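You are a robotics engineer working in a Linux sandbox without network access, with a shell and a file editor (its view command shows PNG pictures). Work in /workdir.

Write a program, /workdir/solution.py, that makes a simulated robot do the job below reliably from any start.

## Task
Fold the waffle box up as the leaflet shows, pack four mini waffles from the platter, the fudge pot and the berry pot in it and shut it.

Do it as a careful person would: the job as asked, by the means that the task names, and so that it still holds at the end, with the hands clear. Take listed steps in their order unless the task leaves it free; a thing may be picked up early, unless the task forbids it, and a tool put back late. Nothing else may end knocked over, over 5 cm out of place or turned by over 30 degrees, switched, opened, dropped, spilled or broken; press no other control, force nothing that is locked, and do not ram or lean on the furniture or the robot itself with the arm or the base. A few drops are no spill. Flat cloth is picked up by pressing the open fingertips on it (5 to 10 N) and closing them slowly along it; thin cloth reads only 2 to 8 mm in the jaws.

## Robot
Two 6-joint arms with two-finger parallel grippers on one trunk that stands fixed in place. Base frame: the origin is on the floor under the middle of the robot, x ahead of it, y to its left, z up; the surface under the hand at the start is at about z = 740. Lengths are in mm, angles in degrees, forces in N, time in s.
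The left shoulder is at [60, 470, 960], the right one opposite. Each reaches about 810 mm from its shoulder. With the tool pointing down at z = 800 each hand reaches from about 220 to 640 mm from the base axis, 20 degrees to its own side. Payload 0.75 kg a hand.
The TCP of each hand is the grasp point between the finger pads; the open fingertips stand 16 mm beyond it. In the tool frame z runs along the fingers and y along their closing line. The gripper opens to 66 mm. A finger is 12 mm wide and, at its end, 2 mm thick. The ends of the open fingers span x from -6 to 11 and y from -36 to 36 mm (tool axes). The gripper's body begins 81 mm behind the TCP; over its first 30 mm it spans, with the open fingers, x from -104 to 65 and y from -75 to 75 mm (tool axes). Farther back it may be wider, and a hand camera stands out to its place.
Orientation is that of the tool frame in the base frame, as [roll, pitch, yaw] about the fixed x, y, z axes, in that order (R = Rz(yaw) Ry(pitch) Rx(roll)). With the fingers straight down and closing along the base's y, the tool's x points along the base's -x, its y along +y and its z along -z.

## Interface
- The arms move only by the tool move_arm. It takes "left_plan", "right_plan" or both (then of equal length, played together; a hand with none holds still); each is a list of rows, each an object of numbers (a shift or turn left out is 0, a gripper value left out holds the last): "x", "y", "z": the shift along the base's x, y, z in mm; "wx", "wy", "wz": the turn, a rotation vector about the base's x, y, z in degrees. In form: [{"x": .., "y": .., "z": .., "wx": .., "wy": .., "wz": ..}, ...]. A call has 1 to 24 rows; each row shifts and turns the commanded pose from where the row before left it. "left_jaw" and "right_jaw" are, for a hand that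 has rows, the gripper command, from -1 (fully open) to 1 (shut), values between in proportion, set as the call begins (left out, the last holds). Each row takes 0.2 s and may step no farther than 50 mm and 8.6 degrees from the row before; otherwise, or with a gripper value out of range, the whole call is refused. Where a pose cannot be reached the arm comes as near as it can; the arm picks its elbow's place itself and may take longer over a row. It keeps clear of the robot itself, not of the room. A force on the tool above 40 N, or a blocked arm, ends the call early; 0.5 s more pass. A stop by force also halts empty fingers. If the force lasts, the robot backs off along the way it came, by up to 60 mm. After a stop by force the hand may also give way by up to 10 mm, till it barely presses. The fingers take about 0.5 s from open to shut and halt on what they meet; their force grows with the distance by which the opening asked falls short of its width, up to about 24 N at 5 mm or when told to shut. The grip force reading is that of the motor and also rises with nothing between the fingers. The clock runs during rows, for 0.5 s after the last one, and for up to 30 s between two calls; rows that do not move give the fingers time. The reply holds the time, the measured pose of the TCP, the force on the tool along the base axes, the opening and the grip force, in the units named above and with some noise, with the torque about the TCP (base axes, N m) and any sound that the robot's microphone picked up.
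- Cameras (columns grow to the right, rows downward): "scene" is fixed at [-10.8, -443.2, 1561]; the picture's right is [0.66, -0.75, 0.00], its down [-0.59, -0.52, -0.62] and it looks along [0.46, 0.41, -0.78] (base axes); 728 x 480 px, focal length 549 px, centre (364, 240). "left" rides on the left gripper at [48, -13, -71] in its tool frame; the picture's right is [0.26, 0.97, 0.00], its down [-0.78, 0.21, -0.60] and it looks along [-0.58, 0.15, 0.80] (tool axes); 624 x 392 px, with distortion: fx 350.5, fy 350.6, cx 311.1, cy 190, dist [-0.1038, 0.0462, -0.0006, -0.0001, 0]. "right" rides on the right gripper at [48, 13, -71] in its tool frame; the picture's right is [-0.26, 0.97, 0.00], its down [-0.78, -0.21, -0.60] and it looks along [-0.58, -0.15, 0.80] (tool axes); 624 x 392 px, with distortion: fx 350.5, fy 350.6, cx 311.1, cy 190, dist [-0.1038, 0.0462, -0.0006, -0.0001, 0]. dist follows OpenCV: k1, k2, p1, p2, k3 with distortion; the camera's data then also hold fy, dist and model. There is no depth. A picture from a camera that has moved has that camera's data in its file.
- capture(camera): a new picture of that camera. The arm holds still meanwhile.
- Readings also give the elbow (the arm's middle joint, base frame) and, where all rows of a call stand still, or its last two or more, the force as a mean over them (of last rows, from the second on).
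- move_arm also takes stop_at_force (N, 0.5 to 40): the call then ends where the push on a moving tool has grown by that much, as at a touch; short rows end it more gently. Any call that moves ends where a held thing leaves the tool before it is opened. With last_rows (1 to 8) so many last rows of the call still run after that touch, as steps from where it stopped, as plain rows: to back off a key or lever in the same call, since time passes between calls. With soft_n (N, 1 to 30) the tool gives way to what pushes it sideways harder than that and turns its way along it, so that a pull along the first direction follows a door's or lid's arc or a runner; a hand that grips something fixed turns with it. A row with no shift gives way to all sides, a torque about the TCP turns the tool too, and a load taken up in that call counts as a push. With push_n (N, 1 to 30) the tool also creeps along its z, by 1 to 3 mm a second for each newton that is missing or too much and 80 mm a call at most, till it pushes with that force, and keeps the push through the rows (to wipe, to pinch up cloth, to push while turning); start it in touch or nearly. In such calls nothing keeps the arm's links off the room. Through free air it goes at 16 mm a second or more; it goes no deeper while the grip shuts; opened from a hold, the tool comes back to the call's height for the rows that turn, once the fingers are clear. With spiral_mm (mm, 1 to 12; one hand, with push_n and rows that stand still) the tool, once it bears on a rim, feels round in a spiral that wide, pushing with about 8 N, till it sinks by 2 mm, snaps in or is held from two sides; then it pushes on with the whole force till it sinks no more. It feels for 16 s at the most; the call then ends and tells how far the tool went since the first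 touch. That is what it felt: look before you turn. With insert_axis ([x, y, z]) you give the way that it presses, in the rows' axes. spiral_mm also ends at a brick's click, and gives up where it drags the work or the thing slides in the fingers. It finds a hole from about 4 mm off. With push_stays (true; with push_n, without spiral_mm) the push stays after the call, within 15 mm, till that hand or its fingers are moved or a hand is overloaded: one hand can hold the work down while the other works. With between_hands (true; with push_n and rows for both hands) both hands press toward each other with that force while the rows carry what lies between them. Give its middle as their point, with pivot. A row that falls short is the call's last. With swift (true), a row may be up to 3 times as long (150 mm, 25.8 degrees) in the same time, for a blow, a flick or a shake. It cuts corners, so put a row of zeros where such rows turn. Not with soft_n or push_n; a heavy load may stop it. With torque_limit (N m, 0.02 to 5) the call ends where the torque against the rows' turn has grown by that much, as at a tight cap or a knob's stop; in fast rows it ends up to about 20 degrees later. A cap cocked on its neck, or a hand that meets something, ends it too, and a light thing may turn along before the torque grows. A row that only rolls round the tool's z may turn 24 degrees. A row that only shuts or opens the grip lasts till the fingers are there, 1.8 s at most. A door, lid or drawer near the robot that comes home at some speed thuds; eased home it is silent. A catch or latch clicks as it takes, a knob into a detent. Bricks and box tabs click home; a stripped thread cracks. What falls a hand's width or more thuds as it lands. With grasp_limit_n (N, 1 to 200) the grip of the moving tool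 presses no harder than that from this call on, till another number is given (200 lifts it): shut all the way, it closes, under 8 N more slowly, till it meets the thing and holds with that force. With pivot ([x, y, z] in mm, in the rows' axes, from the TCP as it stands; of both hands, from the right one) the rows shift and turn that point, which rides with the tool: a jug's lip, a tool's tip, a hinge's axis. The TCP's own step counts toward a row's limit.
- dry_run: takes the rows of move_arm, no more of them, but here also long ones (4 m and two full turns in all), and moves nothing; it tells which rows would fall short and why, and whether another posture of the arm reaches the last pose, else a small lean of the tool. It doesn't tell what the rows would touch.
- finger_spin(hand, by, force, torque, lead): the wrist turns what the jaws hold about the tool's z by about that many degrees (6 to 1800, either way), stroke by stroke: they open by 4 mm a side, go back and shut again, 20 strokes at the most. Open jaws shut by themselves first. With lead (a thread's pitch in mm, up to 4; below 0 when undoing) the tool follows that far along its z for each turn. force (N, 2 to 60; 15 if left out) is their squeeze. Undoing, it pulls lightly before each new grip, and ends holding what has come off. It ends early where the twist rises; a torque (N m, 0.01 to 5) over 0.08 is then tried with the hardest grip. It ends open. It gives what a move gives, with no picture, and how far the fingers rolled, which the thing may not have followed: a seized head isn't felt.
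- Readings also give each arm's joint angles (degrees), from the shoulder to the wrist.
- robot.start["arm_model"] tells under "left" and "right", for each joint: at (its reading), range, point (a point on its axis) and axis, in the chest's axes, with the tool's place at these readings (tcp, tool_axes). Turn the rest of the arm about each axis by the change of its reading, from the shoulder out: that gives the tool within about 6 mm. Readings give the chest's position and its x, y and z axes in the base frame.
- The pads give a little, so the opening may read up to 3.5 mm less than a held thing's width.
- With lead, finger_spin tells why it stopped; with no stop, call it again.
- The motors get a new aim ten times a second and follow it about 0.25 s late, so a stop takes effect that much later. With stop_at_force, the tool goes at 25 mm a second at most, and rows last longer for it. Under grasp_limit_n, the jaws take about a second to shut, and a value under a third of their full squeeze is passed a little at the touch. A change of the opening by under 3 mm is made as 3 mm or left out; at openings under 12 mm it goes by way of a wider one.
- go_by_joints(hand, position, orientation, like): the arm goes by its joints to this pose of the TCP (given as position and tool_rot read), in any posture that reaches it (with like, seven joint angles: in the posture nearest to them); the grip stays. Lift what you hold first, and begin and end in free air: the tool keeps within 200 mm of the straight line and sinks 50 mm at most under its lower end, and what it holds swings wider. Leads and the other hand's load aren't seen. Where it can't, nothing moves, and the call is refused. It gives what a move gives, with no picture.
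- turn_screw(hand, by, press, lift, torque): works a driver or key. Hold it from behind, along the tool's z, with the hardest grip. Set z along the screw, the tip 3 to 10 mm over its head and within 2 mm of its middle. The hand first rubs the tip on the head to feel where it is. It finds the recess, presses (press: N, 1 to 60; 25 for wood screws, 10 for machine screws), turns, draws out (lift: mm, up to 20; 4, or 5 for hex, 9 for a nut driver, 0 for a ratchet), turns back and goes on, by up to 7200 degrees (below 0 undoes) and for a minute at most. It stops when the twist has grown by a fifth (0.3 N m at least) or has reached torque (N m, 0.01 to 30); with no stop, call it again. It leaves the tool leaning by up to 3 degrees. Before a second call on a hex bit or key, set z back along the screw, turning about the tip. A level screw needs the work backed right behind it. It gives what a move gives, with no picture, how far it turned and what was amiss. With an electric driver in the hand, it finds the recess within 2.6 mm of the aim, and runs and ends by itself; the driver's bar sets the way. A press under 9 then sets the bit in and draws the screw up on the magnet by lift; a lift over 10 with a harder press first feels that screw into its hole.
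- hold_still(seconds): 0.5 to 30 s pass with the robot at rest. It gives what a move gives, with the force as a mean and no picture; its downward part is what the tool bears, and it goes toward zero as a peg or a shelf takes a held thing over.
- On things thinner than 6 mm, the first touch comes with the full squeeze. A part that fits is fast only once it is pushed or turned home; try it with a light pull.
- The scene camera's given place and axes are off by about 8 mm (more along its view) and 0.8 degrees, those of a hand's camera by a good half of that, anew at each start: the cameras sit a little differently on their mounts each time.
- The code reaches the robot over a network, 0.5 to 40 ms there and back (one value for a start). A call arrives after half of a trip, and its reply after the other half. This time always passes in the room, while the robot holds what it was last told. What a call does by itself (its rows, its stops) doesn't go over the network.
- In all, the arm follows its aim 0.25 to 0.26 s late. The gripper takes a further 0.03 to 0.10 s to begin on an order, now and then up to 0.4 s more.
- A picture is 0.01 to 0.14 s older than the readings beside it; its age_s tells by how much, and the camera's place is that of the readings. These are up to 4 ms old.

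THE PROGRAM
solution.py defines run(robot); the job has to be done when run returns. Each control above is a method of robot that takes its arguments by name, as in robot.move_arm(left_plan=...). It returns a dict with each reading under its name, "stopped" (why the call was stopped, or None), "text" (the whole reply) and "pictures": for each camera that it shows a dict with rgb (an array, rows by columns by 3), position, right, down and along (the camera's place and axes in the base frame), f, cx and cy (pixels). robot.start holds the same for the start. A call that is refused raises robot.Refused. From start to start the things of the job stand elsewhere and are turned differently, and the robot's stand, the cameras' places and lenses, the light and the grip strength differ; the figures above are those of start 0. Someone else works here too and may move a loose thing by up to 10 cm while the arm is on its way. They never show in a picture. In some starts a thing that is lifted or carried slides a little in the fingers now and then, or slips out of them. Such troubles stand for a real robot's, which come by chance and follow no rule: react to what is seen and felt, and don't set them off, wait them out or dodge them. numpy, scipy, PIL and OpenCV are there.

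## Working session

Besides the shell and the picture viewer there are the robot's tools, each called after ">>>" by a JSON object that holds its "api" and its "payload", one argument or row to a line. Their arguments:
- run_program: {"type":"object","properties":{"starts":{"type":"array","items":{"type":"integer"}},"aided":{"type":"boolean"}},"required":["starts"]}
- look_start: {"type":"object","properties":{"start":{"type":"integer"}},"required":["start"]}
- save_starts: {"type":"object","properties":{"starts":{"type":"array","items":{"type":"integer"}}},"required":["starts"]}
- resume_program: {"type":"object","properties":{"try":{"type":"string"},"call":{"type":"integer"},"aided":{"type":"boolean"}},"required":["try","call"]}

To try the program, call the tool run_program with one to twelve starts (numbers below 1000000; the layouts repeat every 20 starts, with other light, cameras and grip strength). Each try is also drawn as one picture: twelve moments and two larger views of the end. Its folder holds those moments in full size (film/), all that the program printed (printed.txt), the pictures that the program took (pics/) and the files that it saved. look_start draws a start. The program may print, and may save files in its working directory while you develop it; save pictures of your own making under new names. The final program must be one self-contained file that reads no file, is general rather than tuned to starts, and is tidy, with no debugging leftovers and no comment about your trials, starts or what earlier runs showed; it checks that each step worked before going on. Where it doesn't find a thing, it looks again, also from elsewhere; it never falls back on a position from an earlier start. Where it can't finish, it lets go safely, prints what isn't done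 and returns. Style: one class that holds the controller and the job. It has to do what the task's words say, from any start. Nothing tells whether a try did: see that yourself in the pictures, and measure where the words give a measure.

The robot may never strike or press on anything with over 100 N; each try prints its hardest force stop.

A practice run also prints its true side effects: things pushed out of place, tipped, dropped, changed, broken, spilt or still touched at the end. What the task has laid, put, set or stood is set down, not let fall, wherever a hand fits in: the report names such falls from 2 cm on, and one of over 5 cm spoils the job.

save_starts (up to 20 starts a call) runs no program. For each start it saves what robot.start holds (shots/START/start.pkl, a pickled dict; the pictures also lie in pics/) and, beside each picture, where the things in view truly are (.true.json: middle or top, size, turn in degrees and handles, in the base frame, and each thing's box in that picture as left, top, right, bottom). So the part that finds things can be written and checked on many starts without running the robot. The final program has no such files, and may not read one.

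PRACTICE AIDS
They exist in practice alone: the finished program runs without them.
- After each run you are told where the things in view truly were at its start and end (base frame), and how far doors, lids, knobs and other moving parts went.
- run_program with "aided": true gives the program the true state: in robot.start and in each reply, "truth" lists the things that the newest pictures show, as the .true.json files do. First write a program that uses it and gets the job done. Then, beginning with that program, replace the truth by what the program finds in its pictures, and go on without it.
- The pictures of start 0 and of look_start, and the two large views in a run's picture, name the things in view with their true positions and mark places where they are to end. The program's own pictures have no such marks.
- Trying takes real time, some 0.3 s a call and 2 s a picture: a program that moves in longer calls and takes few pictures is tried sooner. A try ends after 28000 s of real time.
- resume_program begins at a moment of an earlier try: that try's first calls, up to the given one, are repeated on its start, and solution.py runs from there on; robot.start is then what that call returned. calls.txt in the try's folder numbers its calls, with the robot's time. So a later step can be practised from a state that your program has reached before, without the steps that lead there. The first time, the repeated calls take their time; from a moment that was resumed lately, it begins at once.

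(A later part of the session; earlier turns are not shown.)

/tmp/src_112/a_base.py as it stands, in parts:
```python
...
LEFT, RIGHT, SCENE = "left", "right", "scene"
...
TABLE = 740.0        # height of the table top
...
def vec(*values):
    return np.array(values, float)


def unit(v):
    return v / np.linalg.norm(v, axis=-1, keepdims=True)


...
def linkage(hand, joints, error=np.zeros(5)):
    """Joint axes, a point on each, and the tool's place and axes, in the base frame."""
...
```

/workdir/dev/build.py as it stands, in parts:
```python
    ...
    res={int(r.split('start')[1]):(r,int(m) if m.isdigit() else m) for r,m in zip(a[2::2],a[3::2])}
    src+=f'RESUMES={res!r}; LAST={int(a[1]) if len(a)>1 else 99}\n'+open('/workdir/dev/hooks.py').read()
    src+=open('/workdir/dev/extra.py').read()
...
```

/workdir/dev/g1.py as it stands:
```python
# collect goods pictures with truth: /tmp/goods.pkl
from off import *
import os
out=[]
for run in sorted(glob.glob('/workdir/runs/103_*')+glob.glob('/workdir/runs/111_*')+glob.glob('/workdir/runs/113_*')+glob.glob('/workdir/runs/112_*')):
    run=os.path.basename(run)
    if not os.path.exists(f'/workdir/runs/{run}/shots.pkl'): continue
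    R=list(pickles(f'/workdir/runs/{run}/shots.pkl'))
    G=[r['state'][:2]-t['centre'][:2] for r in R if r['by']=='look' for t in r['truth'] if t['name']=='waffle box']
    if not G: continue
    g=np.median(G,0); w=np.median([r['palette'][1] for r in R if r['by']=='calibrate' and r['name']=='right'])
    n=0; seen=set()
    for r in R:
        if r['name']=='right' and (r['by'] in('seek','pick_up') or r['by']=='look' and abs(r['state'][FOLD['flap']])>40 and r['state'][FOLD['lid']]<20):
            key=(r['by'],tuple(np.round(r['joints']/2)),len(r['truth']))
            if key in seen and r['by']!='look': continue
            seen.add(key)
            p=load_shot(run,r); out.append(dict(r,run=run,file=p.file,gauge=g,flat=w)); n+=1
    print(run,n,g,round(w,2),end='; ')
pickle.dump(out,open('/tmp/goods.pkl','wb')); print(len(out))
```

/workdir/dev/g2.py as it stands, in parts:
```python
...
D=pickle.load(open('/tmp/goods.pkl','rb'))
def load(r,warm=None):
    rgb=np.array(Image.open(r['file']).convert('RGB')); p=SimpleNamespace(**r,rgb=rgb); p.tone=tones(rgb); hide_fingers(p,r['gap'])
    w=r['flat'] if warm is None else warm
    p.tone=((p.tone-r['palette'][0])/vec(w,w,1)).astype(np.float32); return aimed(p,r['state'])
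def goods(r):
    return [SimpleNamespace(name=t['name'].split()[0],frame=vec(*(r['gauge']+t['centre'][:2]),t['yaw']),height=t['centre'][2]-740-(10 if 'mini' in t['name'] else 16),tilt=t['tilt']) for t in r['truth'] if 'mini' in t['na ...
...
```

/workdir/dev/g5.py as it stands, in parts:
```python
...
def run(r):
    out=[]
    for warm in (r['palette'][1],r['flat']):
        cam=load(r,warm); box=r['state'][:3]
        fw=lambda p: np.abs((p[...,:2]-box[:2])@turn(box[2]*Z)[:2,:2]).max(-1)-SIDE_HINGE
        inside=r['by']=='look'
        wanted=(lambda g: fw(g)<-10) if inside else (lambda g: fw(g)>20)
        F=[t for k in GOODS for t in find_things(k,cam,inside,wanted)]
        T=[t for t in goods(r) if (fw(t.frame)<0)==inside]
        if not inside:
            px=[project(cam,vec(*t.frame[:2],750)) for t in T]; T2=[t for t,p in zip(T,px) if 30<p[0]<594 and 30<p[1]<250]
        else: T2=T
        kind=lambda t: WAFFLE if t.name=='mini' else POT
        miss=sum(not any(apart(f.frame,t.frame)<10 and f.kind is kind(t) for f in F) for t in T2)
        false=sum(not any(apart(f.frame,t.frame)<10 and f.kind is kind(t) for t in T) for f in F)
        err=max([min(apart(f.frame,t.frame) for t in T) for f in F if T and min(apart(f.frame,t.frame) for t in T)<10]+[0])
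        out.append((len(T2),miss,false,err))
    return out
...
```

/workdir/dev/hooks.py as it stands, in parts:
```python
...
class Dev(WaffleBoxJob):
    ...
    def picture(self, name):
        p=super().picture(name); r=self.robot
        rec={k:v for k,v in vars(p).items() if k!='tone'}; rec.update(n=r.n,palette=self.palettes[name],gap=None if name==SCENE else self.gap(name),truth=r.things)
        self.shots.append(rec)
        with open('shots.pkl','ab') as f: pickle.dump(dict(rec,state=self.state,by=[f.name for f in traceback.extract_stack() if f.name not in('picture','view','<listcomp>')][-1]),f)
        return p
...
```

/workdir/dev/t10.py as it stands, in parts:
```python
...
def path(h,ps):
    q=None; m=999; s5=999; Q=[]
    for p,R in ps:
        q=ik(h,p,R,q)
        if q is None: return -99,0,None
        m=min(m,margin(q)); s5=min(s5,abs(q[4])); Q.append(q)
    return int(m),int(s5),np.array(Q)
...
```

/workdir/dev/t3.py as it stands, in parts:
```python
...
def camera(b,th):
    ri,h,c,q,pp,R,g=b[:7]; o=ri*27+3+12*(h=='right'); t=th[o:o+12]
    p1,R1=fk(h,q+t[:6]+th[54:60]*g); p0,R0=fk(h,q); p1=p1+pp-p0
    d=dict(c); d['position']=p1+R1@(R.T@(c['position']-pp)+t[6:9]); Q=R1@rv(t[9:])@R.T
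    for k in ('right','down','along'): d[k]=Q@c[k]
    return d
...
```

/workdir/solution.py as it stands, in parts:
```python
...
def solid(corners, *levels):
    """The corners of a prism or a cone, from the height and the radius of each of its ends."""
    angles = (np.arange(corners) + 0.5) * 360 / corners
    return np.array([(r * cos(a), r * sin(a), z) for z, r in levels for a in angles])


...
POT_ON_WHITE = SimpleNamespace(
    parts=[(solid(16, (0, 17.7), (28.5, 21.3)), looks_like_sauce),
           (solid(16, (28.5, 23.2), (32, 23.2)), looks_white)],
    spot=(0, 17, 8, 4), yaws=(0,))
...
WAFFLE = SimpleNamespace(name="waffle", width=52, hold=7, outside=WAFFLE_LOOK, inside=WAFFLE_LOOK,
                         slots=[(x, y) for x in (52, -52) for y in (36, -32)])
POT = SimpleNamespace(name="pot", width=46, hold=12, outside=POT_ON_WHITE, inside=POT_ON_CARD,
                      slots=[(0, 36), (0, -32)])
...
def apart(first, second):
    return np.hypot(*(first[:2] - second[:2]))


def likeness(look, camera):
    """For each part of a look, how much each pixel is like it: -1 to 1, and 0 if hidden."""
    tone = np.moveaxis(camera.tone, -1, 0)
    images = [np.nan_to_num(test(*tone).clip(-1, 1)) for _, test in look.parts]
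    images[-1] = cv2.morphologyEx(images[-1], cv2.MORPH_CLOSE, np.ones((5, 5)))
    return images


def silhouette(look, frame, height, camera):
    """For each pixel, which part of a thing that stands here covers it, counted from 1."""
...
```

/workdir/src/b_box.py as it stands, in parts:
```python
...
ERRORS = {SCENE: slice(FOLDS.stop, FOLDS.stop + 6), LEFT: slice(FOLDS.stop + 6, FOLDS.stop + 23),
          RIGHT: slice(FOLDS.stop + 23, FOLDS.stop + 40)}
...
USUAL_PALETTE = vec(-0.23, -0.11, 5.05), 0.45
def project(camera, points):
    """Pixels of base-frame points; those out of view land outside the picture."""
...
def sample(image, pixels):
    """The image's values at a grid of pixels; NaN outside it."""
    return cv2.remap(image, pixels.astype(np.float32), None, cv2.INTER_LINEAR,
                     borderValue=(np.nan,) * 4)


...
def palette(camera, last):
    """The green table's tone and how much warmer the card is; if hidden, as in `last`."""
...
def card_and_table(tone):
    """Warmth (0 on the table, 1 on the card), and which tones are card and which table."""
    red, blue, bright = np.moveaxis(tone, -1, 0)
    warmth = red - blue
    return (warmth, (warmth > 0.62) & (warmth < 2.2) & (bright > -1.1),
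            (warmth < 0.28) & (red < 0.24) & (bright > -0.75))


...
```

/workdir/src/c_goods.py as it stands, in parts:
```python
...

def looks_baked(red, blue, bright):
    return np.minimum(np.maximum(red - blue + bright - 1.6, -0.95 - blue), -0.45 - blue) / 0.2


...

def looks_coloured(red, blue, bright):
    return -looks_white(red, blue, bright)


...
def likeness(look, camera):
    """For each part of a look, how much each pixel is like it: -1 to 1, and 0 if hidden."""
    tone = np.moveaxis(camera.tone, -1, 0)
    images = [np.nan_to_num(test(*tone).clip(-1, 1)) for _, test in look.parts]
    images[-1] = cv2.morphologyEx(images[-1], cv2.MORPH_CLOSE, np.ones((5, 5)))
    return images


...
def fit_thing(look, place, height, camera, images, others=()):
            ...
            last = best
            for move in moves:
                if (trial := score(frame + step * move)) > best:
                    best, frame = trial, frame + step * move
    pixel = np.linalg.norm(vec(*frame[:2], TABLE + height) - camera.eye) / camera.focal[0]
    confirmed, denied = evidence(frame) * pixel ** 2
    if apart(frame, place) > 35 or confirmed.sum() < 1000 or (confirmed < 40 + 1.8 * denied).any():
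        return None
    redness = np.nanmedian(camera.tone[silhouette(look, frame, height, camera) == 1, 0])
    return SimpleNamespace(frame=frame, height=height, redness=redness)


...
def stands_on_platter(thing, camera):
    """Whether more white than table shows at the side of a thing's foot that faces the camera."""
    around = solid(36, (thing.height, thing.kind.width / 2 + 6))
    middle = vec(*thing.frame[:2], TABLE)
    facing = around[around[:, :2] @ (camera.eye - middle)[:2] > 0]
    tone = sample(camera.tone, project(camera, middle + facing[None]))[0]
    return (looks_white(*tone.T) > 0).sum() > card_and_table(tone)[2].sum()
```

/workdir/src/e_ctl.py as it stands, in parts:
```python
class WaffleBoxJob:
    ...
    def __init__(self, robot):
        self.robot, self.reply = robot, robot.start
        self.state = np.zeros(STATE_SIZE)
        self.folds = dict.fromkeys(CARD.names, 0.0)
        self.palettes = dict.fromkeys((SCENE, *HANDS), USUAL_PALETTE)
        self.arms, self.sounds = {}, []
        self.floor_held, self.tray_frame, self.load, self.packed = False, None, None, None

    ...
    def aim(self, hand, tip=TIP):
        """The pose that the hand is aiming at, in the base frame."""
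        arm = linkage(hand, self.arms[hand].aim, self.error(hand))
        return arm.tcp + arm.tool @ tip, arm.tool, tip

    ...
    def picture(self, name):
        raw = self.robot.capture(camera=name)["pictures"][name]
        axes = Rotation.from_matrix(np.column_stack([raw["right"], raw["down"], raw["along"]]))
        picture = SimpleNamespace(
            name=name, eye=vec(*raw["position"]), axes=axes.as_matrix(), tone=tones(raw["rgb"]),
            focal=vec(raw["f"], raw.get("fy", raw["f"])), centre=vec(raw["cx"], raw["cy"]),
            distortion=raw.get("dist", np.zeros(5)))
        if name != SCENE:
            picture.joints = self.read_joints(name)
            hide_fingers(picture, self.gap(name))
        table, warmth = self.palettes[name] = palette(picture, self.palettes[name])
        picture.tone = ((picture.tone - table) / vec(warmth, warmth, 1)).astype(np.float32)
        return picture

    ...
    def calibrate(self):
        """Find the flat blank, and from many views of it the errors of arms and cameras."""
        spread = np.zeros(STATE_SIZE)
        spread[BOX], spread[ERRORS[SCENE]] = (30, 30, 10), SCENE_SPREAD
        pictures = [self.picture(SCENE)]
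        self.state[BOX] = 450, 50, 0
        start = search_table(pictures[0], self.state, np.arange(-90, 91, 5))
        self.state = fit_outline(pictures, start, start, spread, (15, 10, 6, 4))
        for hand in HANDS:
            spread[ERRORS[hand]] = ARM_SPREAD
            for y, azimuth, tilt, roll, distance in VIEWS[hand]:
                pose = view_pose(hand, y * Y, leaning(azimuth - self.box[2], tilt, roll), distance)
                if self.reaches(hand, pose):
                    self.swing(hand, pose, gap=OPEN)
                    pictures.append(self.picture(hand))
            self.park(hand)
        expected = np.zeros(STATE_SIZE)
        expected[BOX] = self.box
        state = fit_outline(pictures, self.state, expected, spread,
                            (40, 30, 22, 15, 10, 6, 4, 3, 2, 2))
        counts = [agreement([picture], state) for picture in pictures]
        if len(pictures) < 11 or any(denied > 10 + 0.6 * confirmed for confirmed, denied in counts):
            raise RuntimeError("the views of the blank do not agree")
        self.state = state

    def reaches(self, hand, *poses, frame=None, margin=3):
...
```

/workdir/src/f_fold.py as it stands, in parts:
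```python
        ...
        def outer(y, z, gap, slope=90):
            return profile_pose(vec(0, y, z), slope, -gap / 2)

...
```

View /tmp/m.png

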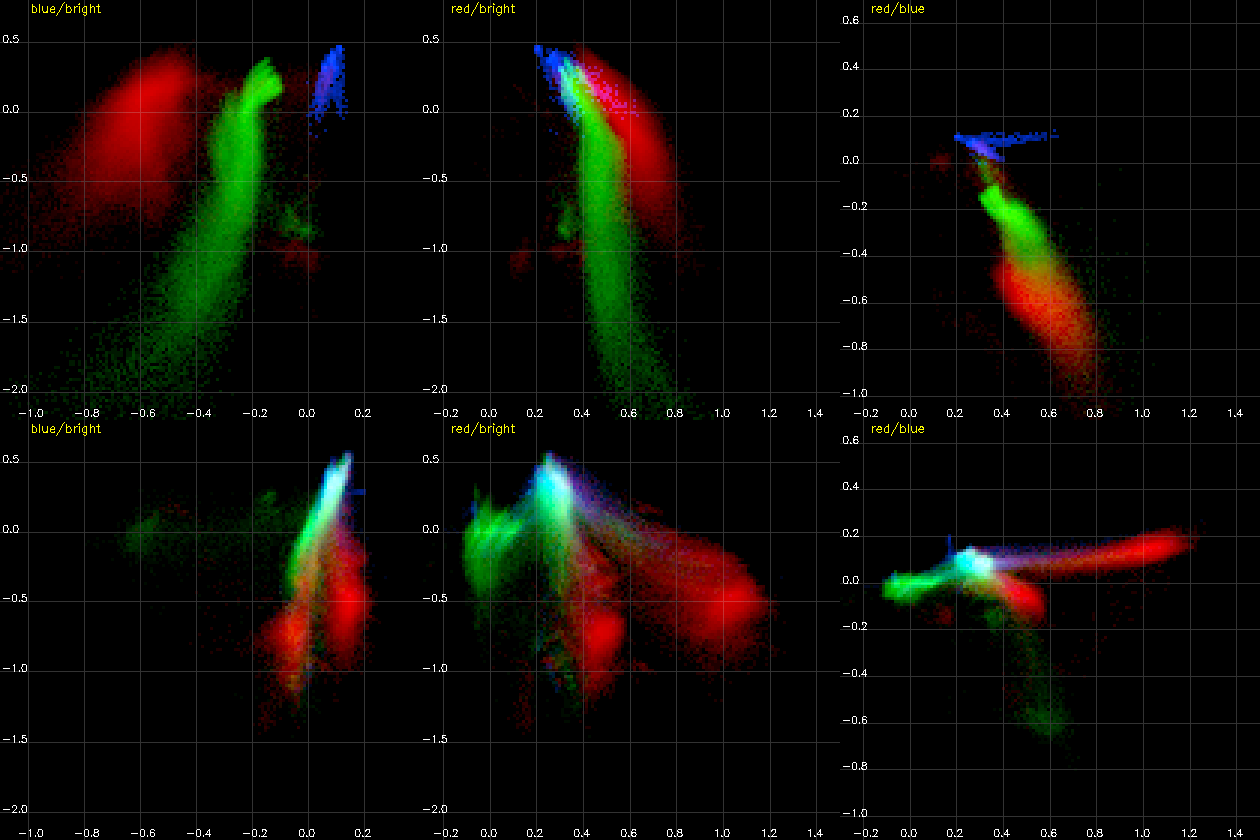

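```bash
cd /workdir && cp -r src /tmp/src_113 && python3 - <<'E'
import re
def sub(f,a,b,n=1):
    s=open(f).read(); assert s.count(a)==n,(f,a,s.count(a)); open(f,'w').write(s.replace(a,b))
f='src/c_goods.py'
s=open(f).read()
a=s.index('def looks_baked'); b=s.index('def looks_coloured')
s=s[:a]+'''# These tests take a picture's hues: its tones less the table's, with the flat card's warmth
# also taken off the redness, which leaves them free of the table's shade of green.
def looks_baked(red, blue, bright):
    return np.minimum(0.13 * bright - blue - 0.38, (bright + 1.2) / 4) / 0.08


def looks_like_sauce(red, blue, bright):
    return np.min([red - blue + 0.1, red - blue - 0.25 * bright - 0.1, blue + 0.15], 0) / 0.05


def looks_white(red, blue, bright):
    return np.min([red + blue + 0.27, blue + 0.06, blue - red - 0.08, bright + 0.6], 0) / 0.05


'''+s[b:]
s=s.replace("tone = np.moveaxis(camera.tone, -1, 0)\n    images = [np.nan_to_num(test(*tone)","hues = np.moveaxis(camera.hues, -1, 0)\n    images = [np.nan_to_num(test(*hues)")
s=s.replace("np.nanmedian(camera.tone[sil","np.nanmedian(camera.hues[sil")
s=s.replace('''    tone = sample(camera.tone, project(camera, middle + facing[None]))[0]
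    return (looks_white(*tone.T) > 0).sum() > card_and_table(tone)[2].sum()''','''    pixels = project(camera, middle + facing[None])
    white = looks_white(*sample(camera.hues, pixels)[0].T) > 0
    return white.sum() >= (card_and_table(sample(camera.tone, pixels)[0])[2] & ~white).sum()''')
open(f,'w').write(s)
sub('src/e_ctl.py','''        table, warmth = self.palettes[name] = palette(picture, self.palettes[name])
        picture.tone = ((picture.tone - table) / vec(warmth, warmth, 1)).astype(np.float32)
''','''        table, picture.warmth = self.palettes[name] = palette(picture, self.palettes[name])
        picture.hues = np.float32(picture.tone - table - self.flat_warmth * X)
        picture.tone = np.float32((picture.tone - table) / vec(picture.warmth, picture.warmth, 1))
''')
sub('src/e_ctl.py','''        self.arms, self.sounds = {}, []
''','''        self.flat_warmth = USUAL_PALETTE[1]
        self.arms, self.sounds = {}, []
''')
sub('src/e_ctl.py','''            raise RuntimeError("the views of the blank do not agree")
        self.state = state
''','''            raise RuntimeError("the views of the blank do not agree")
        self.state, self.flat_warmth = state, np.median([picture.warmth for picture in pictures])
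''')
sub('dev/hooks.py',"if k!='tone'}; rec.update(n=r.n,","if k not in('tone','hues')}; rec.update(n=r.n,")
sub('dev/g2.py',"    p.tone=((p.tone-r['palette'][0])","    p.hues=np.float32(p.tone-r['palette'][0]-r['flat']*X); w=r['palette'][1] if warm is None else warm\n    p.tone=((p.tone-r['palette'][0])")
sub('dev/g1.py',"if r['by']=='calibrate' and r['name']=='right'","if r['by']=='calibrate'")
sub('dev/g5.py',"for warm in (r['palette'][1],r['flat']):","for warm in (None,):")
E
cd dev; python3 g1.py | tail -c 100; cat >> g3.py <<'E'
E
(python3 g5.py look > /tmp/g5a.txt &  (python3 g5.py seek > /tmp/g5b.txt; python3 g3.py > /tmp/g3.txt); wait); cat /tmp/g5a.txt /tmp/g5b.txt /tmp/g3.txt | tail -50
```

```text
21 28 [-7.37  0.47] 0.39; 113_start122 25 [-4.29 -1.56] 0.48; 113_start123 29 [1.   1.05] 0.52; 642
111_start12 67 [(6, 2, 0)]
111_start12 124 [(5, 2, 0)]
111_start12 182 [(4, 2, 0)]
111_start12 353 [(1, 1, 0)]
111_start17 54 [(6, 1, 0)]
111_start17 112 [(5, 1, 0)]
111_start19 54 [(6, 1, 0)]
112_start100 481 [(6, 1, 0)]
112_start101 505 [(6, 1, 0)]
112_start102 529 [(6, 1, 0)]
112_start103 567 [(6, 3, 0)]
112_start104 484 [(6, 2, 0)]
112_start105 485 [(6, 1, 0)]
112_start106 487 [(6, 1, 0)]
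112_start107 466 [(6, 1, 0)]
112_start109 532 [(6, 2, 0)]
112_start110 479 [(6, 2, 0)]
112_start111 473 [(6, 1, 0)]
113_start112 531 [(5, 2, 0)]
113_start112 588 [(4, 2, 0)]
113_start112 778 [(2, 2, 0)]
113_start113 482 [(6, 2, 0)]
113_start113 539 [(5, 2, 0)]
113_start113 597 [(4, 2, 0)]
113_start113 657 [(3, 2, 0)]
113_start115 470 [(6, 1, 0)]
113_start115 528 [(5, 1, 0)]
113_start115 586 [(4, 1, 0)]
113_start115 642 [(3, 1, 0)]
113_start117 491 [(6, 1, 0)]
113_start118 527 [(6, 1, 0)]
113_start118 583 [(5, 1, 0)]
113_start121 552 [(6, 1, 0)]
113_start121 803 [(2, 1, 0)]
113_start122 463 [(6, 1, 0)]
113_start123 548 [(6, 3, 0)]
113_start123 608 [(5, 3, 0)]
113_start123 669 [(4, 3, 0)]
113_start123 726 [(3, 3, 0)]
113_start123 785 [(2, 2, 0)]
75 [[348.  91.   0.]] [[3.53 6.75 8.14]]
('berry', 1) 18 ok 14 err 2.6/8.0 conf [148. 222. 306.] den [109. 184. 272.] ratio [0.28 0.61 1.27] [('103_start18', 739), ('103_start2', 667), ('113_start112', 781), ('113_start112', 803)]
('berry', 2) 5 ok 0 err 0.0/0.0 conf [  0.  28. 103.] den [195. 271. 291.] ratio [0.   0.07 0.22] [('111_start0', 435), ('111_start12', 358), ('111_start19', 423), ('111_start36', 348)]
('berry', 3) 6 ok 6 err 2.9/4.6 conf [380. 400. 440.] den [112. 126. 133.] ratio [1.36 1.53 1.8 ] []
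('fudge', 1) 29 ok 0 err 0.0/0.0 conf [ 0.  0. 17.] den [353. 422. 468.] ratio [0.   0.   0.02] [('103_start0', 638), ('103_start12', 618), ('103_start13', 610), ('103_start18', 708)]
('fudge', 2) 16 ok 0 err 0.0/0.0 conf [0. 0. 0.] den [324. 377. 389.] ratio [0. 0. 0.] [('111_start0', 377), ('111_start12', 302), ('111_start17', 306), ('111_start19', 365)]
('fudge', 3) 7 ok 1 err 0.0/3.4 conf [111. 115. 185.] den [334. 364. 375.] ratio [0.16 0.16 0.31] [('111_start0', 396), ('111_start12', 321), ('111_start16', 307), ('111_start17', 325)]
('mini', 1) 112 ok 112 err 2.1/6.0 conf [2822. 3045. 3123.] den [189. 232. 447.] ratio [3.34 6.7  8.24] []
('mini', 2) 75 ok 75 err 2.5/8.7 conf [2585. 3099. 3335.] den [137. 184. 227.] ratio [ 7.09  8.87 11.82] []
('mini', 3) 77 ok 77 err 2.1/5.5 conf [2865. 3015. 3175.] den [117. 153. 190.] ratio [ 8.3   9.61 12.68] []
```

```bash
cd /workdir/dev && cat > g10.py <<'E'
from g2 import *
S=pickle.load(open('/tmp/S8.pkl','rb'))
for k,v in S.items():
    h=v[:,:3]-np.outer(v[:,3],X)
    print('%-8s'%k,np.percentile(h,(5,50,95),axis=0).T.ravel(),*['%s %.3f'%(f.__name__[6:],(f(*h.T)>0).mean()) for f in (looks_baked,looks_like_sauce,looks_white)])
E
python3 g10.py; sed -n 1,8p g2.py
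```

```text
card     [-0.14 -0.05  0.06 -0.39 -0.22 -0.13 -1.23 -0.1   0.23] baked 0.000 like_sauce 0.003 white 0.000
mini     [-0.05  0.08  0.22 -0.73 -0.6  -0.45 -0.51 -0.    0.24] baked 0.972 like_sauce 0.003 white 0.006
ring     [-0.51 -0.21 -0.15 -0.02  0.07  0.1  -0.15  0.21  0.34] baked 0.006 like_sauce 0.003 white 0.830
fudge    [-0.17 -0.02  0.05 -0.09 -0.04  0.07 -0.92 -0.69  0.19] baked 0.000 like_sauce 0.729 white 0.151
lid      [-0.27 -0.2  -0.11  0.05  0.09  0.13  0.15  0.34  0.43] baked 0.000 like_sauce 0.002 white 0.979
berry    [-0.05  0.5   0.62  0.08  0.14  0.18 -0.68 -0.46  0.13] baked 0.001 like_sauce 0.911 white 0.057
around   [-0.54 -0.39 -0.16 -0.03  0.02  0.11 -0.14  0.07  0.39] baked 0.001 like_sauce 0.001 white 0.425
in mini  [-0.06  0.05  0.18 -0.72 -0.57 -0.46 -0.31  0.04  0.27] baked 0.996 like_sauce 0.000 white 0.000
in lid   [-0.27 -0.21 -0.1   0.05  0.09  0.11  0.11  0.36  0.45] baked 0.000 like_sauce 0.000 white 0.991
from off import *
D=pickle.load(open('/tmp/goods.pkl','rb'))
def load(r,warm=None):
    rgb=np.array(Image.open(r['file']).convert('RGB')); p=SimpleNamespace(**r,rgb=rgb); p.tone=tones(rgb); hide_fingers(p,r['gap'])
    w=r['flat'] if warm is None else warm
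    p.hues=np.float32(p.tone-r['palette'][0]-r['flat']*X); w=r['palette'][1] if warm is None else warm
    p.tone=((p.tone-r['palette'][0])/vec(w,w,1)).astype(np.float32); return aimed(p,r['state'])
def goods(r):
```

```bash
cd /workdir && sed -n 10,62p src/c_goods.py; grep -n "hues\|tone" src/c_goods.py; python3 -c "
import sys; sys.path.insert(0,'dev')
from g2 import *
print(D[0].keys())"
```

```text
    return np.array([(r * cos(a), r * sin(a), z) for z, r in levels for a in angles])


# These tests take a picture's hues: its tones less the table's, with the flat card's warmth
# also taken off the redness, which leaves them free of the table's shade of green.
def looks_baked(red, blue, bright):
    return np.minimum(0.13 * bright - blue - 0.38, (bright + 1.2) / 4) / 0.08


def looks_like_sauce(red, blue, bright):
    return np.min([red - blue + 0.1, red - blue - 0.25 * bright - 0.1, blue + 0.15], 0) / 0.05


def looks_white(red, blue, bright):
    return np.min([red + blue + 0.27, blue + 0.06, blue - red - 0.08, bright + 0.6], 0) / 0.05


def looks_coloured(red, blue, bright):
    return -looks_white(red, blue, bright)


# A thing's look is a list of parts, each drawn over those before it. `spot` tells which part
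# gives it away, how far from its axis toward the camera, at what height and over what width.
WAFFLE_LOOK = SimpleNamespace(
    parts=[(solid(4, (0.5, 36), (19.5, 36)), looks_baked)],
    spot=(0, 0, 10, 14), yaws=(0, 30, 60))
POT_ON_WHITE = SimpleNamespace(
    parts=[(solid(16, (0, 17.7), (28.5, 21.3)), looks_like_sauce),
           (solid(16, (28.5, 23.2), (32, 23.2)), looks_white)],
    spot=(0, 17, 8, 4), yaws=(0,))
POT_ON_CARD = SimpleNamespace(
    parts=[(solid(16, (28.5, 27), (32, 27)), looks_coloured), POT_ON_WHITE.parts[1]],
    spot=(1, 0, 32, 12), yaws=(0,))

# `hold` is the height of the fingertips on a thing; `outside` and `inside` are its looks.
WAFFLE = SimpleNamespace(name="waffle", width=52, hold=7, outside=WAFFLE_LOOK, inside=WAFFLE_LOOK,
                         slots=[(x, y) for x in (52, -52) for y in (36, -32)])
POT = SimpleNamespace(name="pot", width=46, hold=12, outside=POT_ON_WHITE, inside=POT_ON_CARD,
                      slots=[(0, 36), (0, -32)])
GOODS = (WAFFLE, POT)


def apart(first, second):
    return np.hypot(*(first[:2] - second[:2]))


def likeness(look, camera):
    """For each part of a look, how much each pixel is like it: -1 to 1, and 0 if hidden."""
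    hues = np.moveaxis(camera.hues, -1, 0)
    images = [np.nan_to_num(test(*hues).clip(-1, 1)) for _, test in look.parts]
    images[-1] = cv2.morphologyEx(images[-1], cv2.MORPH_CLOSE, np.ones((5, 5)))
    return images

13:# These tests take a picture's hues: its tones less the table's, with the flat card's warmth
58:    hues = np.moveaxis(camera.hues, -1, 0)
59:    images = [np.nan_to_num(test(*hues).clip(-1, 1)) for _, test in look.parts]
66:    drawn = np.zeros(camera.tone.shape[:2], np.uint8)
101:    redness = np.nanmedian(camera.hues[silhouette(look, frame, height, camera) == 1, 0])
133:    white = looks_white(*sample(camera.hues, pixels)[0].T) > 0
134:    return white.sum() >= (card_and_table(sample(camera.tone, pixels)[0])[2] & ~white).sum()
dict_keys(['name', 'eye', 'axes', 'focal', 'centre', 'distortion', 'joints', 'n', 'palette', 'gap', 'truth', 'state', 'by', 'run', 'file', 'gauge', 'flat'])
```

```bash
cd /workdir/dev && python3 - <<'E'
from g2 import *
r=next(r for r in D if r['run']=='103_start0' and r['n']==638)
cam=load(r); t=[t for t in goods(r) if t.name=='fudge'][0]
s=silhouette(POT_ON_WHITE,t.frame,t.height,cam)
print(np.nanmedian(cam.hues[s==1],0), r['flat'], r['palette'], looks_like_sauce(*np.nanmedian(cam.hues[s==1],0)))
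import inspect; print(POT_ON_WHITE.parts[0][1], looks_like_sauce, looks_like_sauce.__code__.co_filename, glob.glob('/workdir/src/[a-d]_*.py'))
im=likeness(POT_ON_WHITE,cam); print(np.median(im[0][s==1]))
E
```

```text
[-0.05  0.   -0.29] 0.4533011466264725 (array([-0.29, -0.13,  5.12], dtype=float32), 0.44) -1.5573095
<function looks_like_sauce at 0x7fc70bf53560> <function looks_like_sauce at 0x7fc70bf53560> /workdir/src/c_goods.py ['/workdir/src/b_box.py', '/workdir/src/a_base.py', '/workdir/src/c_goods.py', '/workdir/src/d_poses.py']
-1.0
```

```bash
cd /workdir && python3 - <<'E'
f='src/c_goods.py'; s=open(f).read()
s=s.replace("np.min([red - blue + 0.1, red - blue - 0.25 * bright - 0.1, blue + 0.15], 0) / 0.05","np.minimum(red - blue - 0.19 * bright + 0.15, blue + 0.15) / 0.05")
s=s.replace("blue - red - 0.08, bright","blue - red - 0.09, bright")
open(f,'w').write(s)
E
cd dev; python3 g10.py; (python3 g5.py look > /tmp/g5a.txt &  (python3 g5.py seek > /tmp/g5b.txt; python3 g3.py > /tmp/g3.txt); wait); tail -n 12 /tmp/g5a.txt /tmp/g5b.txt /tmp/g3.txt
```

```text
card     [-0.14 -0.05  0.06 -0.39 -0.22 -0.13 -1.23 -0.1   0.23] baked 0.000 like_sauce 0.127 white 0.000
mini     [-0.05  0.08  0.22 -0.73 -0.6  -0.45 -0.51 -0.    0.24] baked 0.972 like_sauce 0.010 white 0.006
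ring     [-0.51 -0.21 -0.15 -0.02  0.07  0.1  -0.15  0.21  0.34] baked 0.006 like_sauce 0.027 white 0.829
fudge    [-0.17 -0.02  0.05 -0.09 -0.04  0.07 -0.92 -0.69  0.19] baked 0.000 like_sauce 0.918 white 0.140
lid      [-0.27 -0.2  -0.11  0.05  0.09  0.13  0.15  0.34  0.43] baked 0.000 like_sauce 0.018 white 0.978
berry    [-0.05  0.5   0.62  0.08  0.14  0.18 -0.68 -0.46  0.13] baked 0.001 like_sauce 0.950 white 0.056
around   [-0.54 -0.39 -0.16 -0.03  0.02  0.11 -0.14  0.07  0.39] baked 0.001 like_sauce 0.010 white 0.425
in mini  [-0.06  0.05  0.18 -0.72 -0.57 -0.46 -0.31  0.04  0.27] baked 0.996 like_sauce 0.000 white 0.000
in lid   [-0.27 -0.21 -0.1   0.05  0.09  0.11  0.11  0.36  0.45] baked 0.000 like_sauce 0.026 white 0.987
==> /tmp/g5a.txt <==
164 [[436.   0.   0.]] [[1.31 2.32 3.28]]

==> /tmp/g5b.txt <==
112_start103 567 [(6, 1, 0)]
113_start123 548 [(6, 1, 0)]
113_start123 608 [(5, 1, 0)]
113_start123 669 [(4, 1, 0)]
113_start123 726 [(3, 1, 0)]
75 [[348.   5.   0.]] [[3.64 6.51 9.06]]

==> /tmp/g3.txt <==
('berry', 1) 18 ok 18 err 2.7/7.8 conf [359. 367. 408.] den [17. 41. 44.] ratio [3.09 3.23 5.82] []
('berry', 2) 5 ok 5 err 2.1/4.1 conf [186. 216. 298.] den [25. 35. 40.] ratio [1.65 2.18 3.53] []
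('berry', 3) 6 ok 6 err 2.8/4.1 conf [481. 506. 542.] den [25. 35. 41.] ratio [4.24 5.1  6.33] []
('fudge', 1) 29 ok 29 err 2.9/7.1 conf [254. 321. 368.] den [ 42.  62. 103.] ratio [1.29 2.28 3.13] []
('fudge', 2) 16 ok 12 err 1.6/3.5 conf [  0.  31. 234.] den [ 39.  60. 173.] ratio [0.   0.28 1.65] [('113_start114', 931), ('113_start114', 953), ('113_start116', 767), ('113_start123', 790)]
('fudge', 3) 7 ok 7 err 2.7/6.3 conf [444. 463. 515.] den [48. 61. 71.] ratio [2.63 3.29 4.07] []
('mini', 1) 112 ok 112 err 2.1/6.0 conf [2822. 3045. 3123.] den [189. 232. 447.] ratio [3.34 6.7  8.24] []
('mini', 2) 75 ok 75 err 2.5/8.7 conf [2585. 3099. 3335.] den [137. 184. 227.] ratio [ 7.09  8.87 11.82] []
('mini', 3) 77 ok 77 err 2.1/5.5 conf [2865. 3015. 3175.] den [117. 153. 190.] ratio [ 8.3   9.61 12.68] []
```

```bash
cd /workdir/dev && cat > g11.py <<'E'
from g2 import *
A=[]
for r in D:
    if r['by']!='pick_up': continue
    arm=linkage(RIGHT,r['joints']+r['state'][ERRORS[RIGHT]][5:11],r['state'][ERRORS[RIGHT]]); tip=arm.tcp+arm.tool@vec(3.5,0,16)
    if tip[2]-740<65: continue
    cam=load(r); aim=tip+35*unit(arm.tool[:,2]*(X+Y))
    t=min(goods(r),key=lambda t:apart(t.frame,aim))
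    if apart(t.frame,aim)>15: continue
    th=SimpleNamespace(frame=vec(*aim[:2],t.frame[2]),height=8.,kind=WAFFLE if t.name=='mini' else POT)
    around = solid(36, (8, th.kind.width / 2 + 6)); middle = vec(*th.frame[:2], TABLE)
    facing = around[around[:, :2] @ (cam.eye - middle)[:2] > 0]; px=project(cam,middle+facing[None])
    w=looks_white(*sample(cam.hues,px)[0].T)>0; tb=card_and_table(sample(cam.tone,px)[0])[2]&~w
    A.append((round(t.height),t.name,int(w.sum()),int(tb.sum()),r['run'],r['n']))
print(len(A)); print([a for a in A if a[0]<6]); print(sorted([a for a in A if a[0]>=6],key=lambda a:a[2]-a[3])[:8])
E
python3 g11.py
```

```text
169
[(4, 'mini', 11, 0, '103_start0', 583)]
[(8, 'mini', 3, 0, '113_start123', 731), (8, 'mini', 6, 0, '103_start21', 565), (8, 'mini', 6, 0, '103_start21', 593), (8, 'mini', 6, 0, '113_start113', 600), (8, 'mini', 7, 0, '103_start12', 556), (8, 'mini', 7, 0, '103_start2', 552), (8, 'mini', 7, 0, '103_start21', 506), (8, 'mini', 10, 3, '103_start24', 507)]
```

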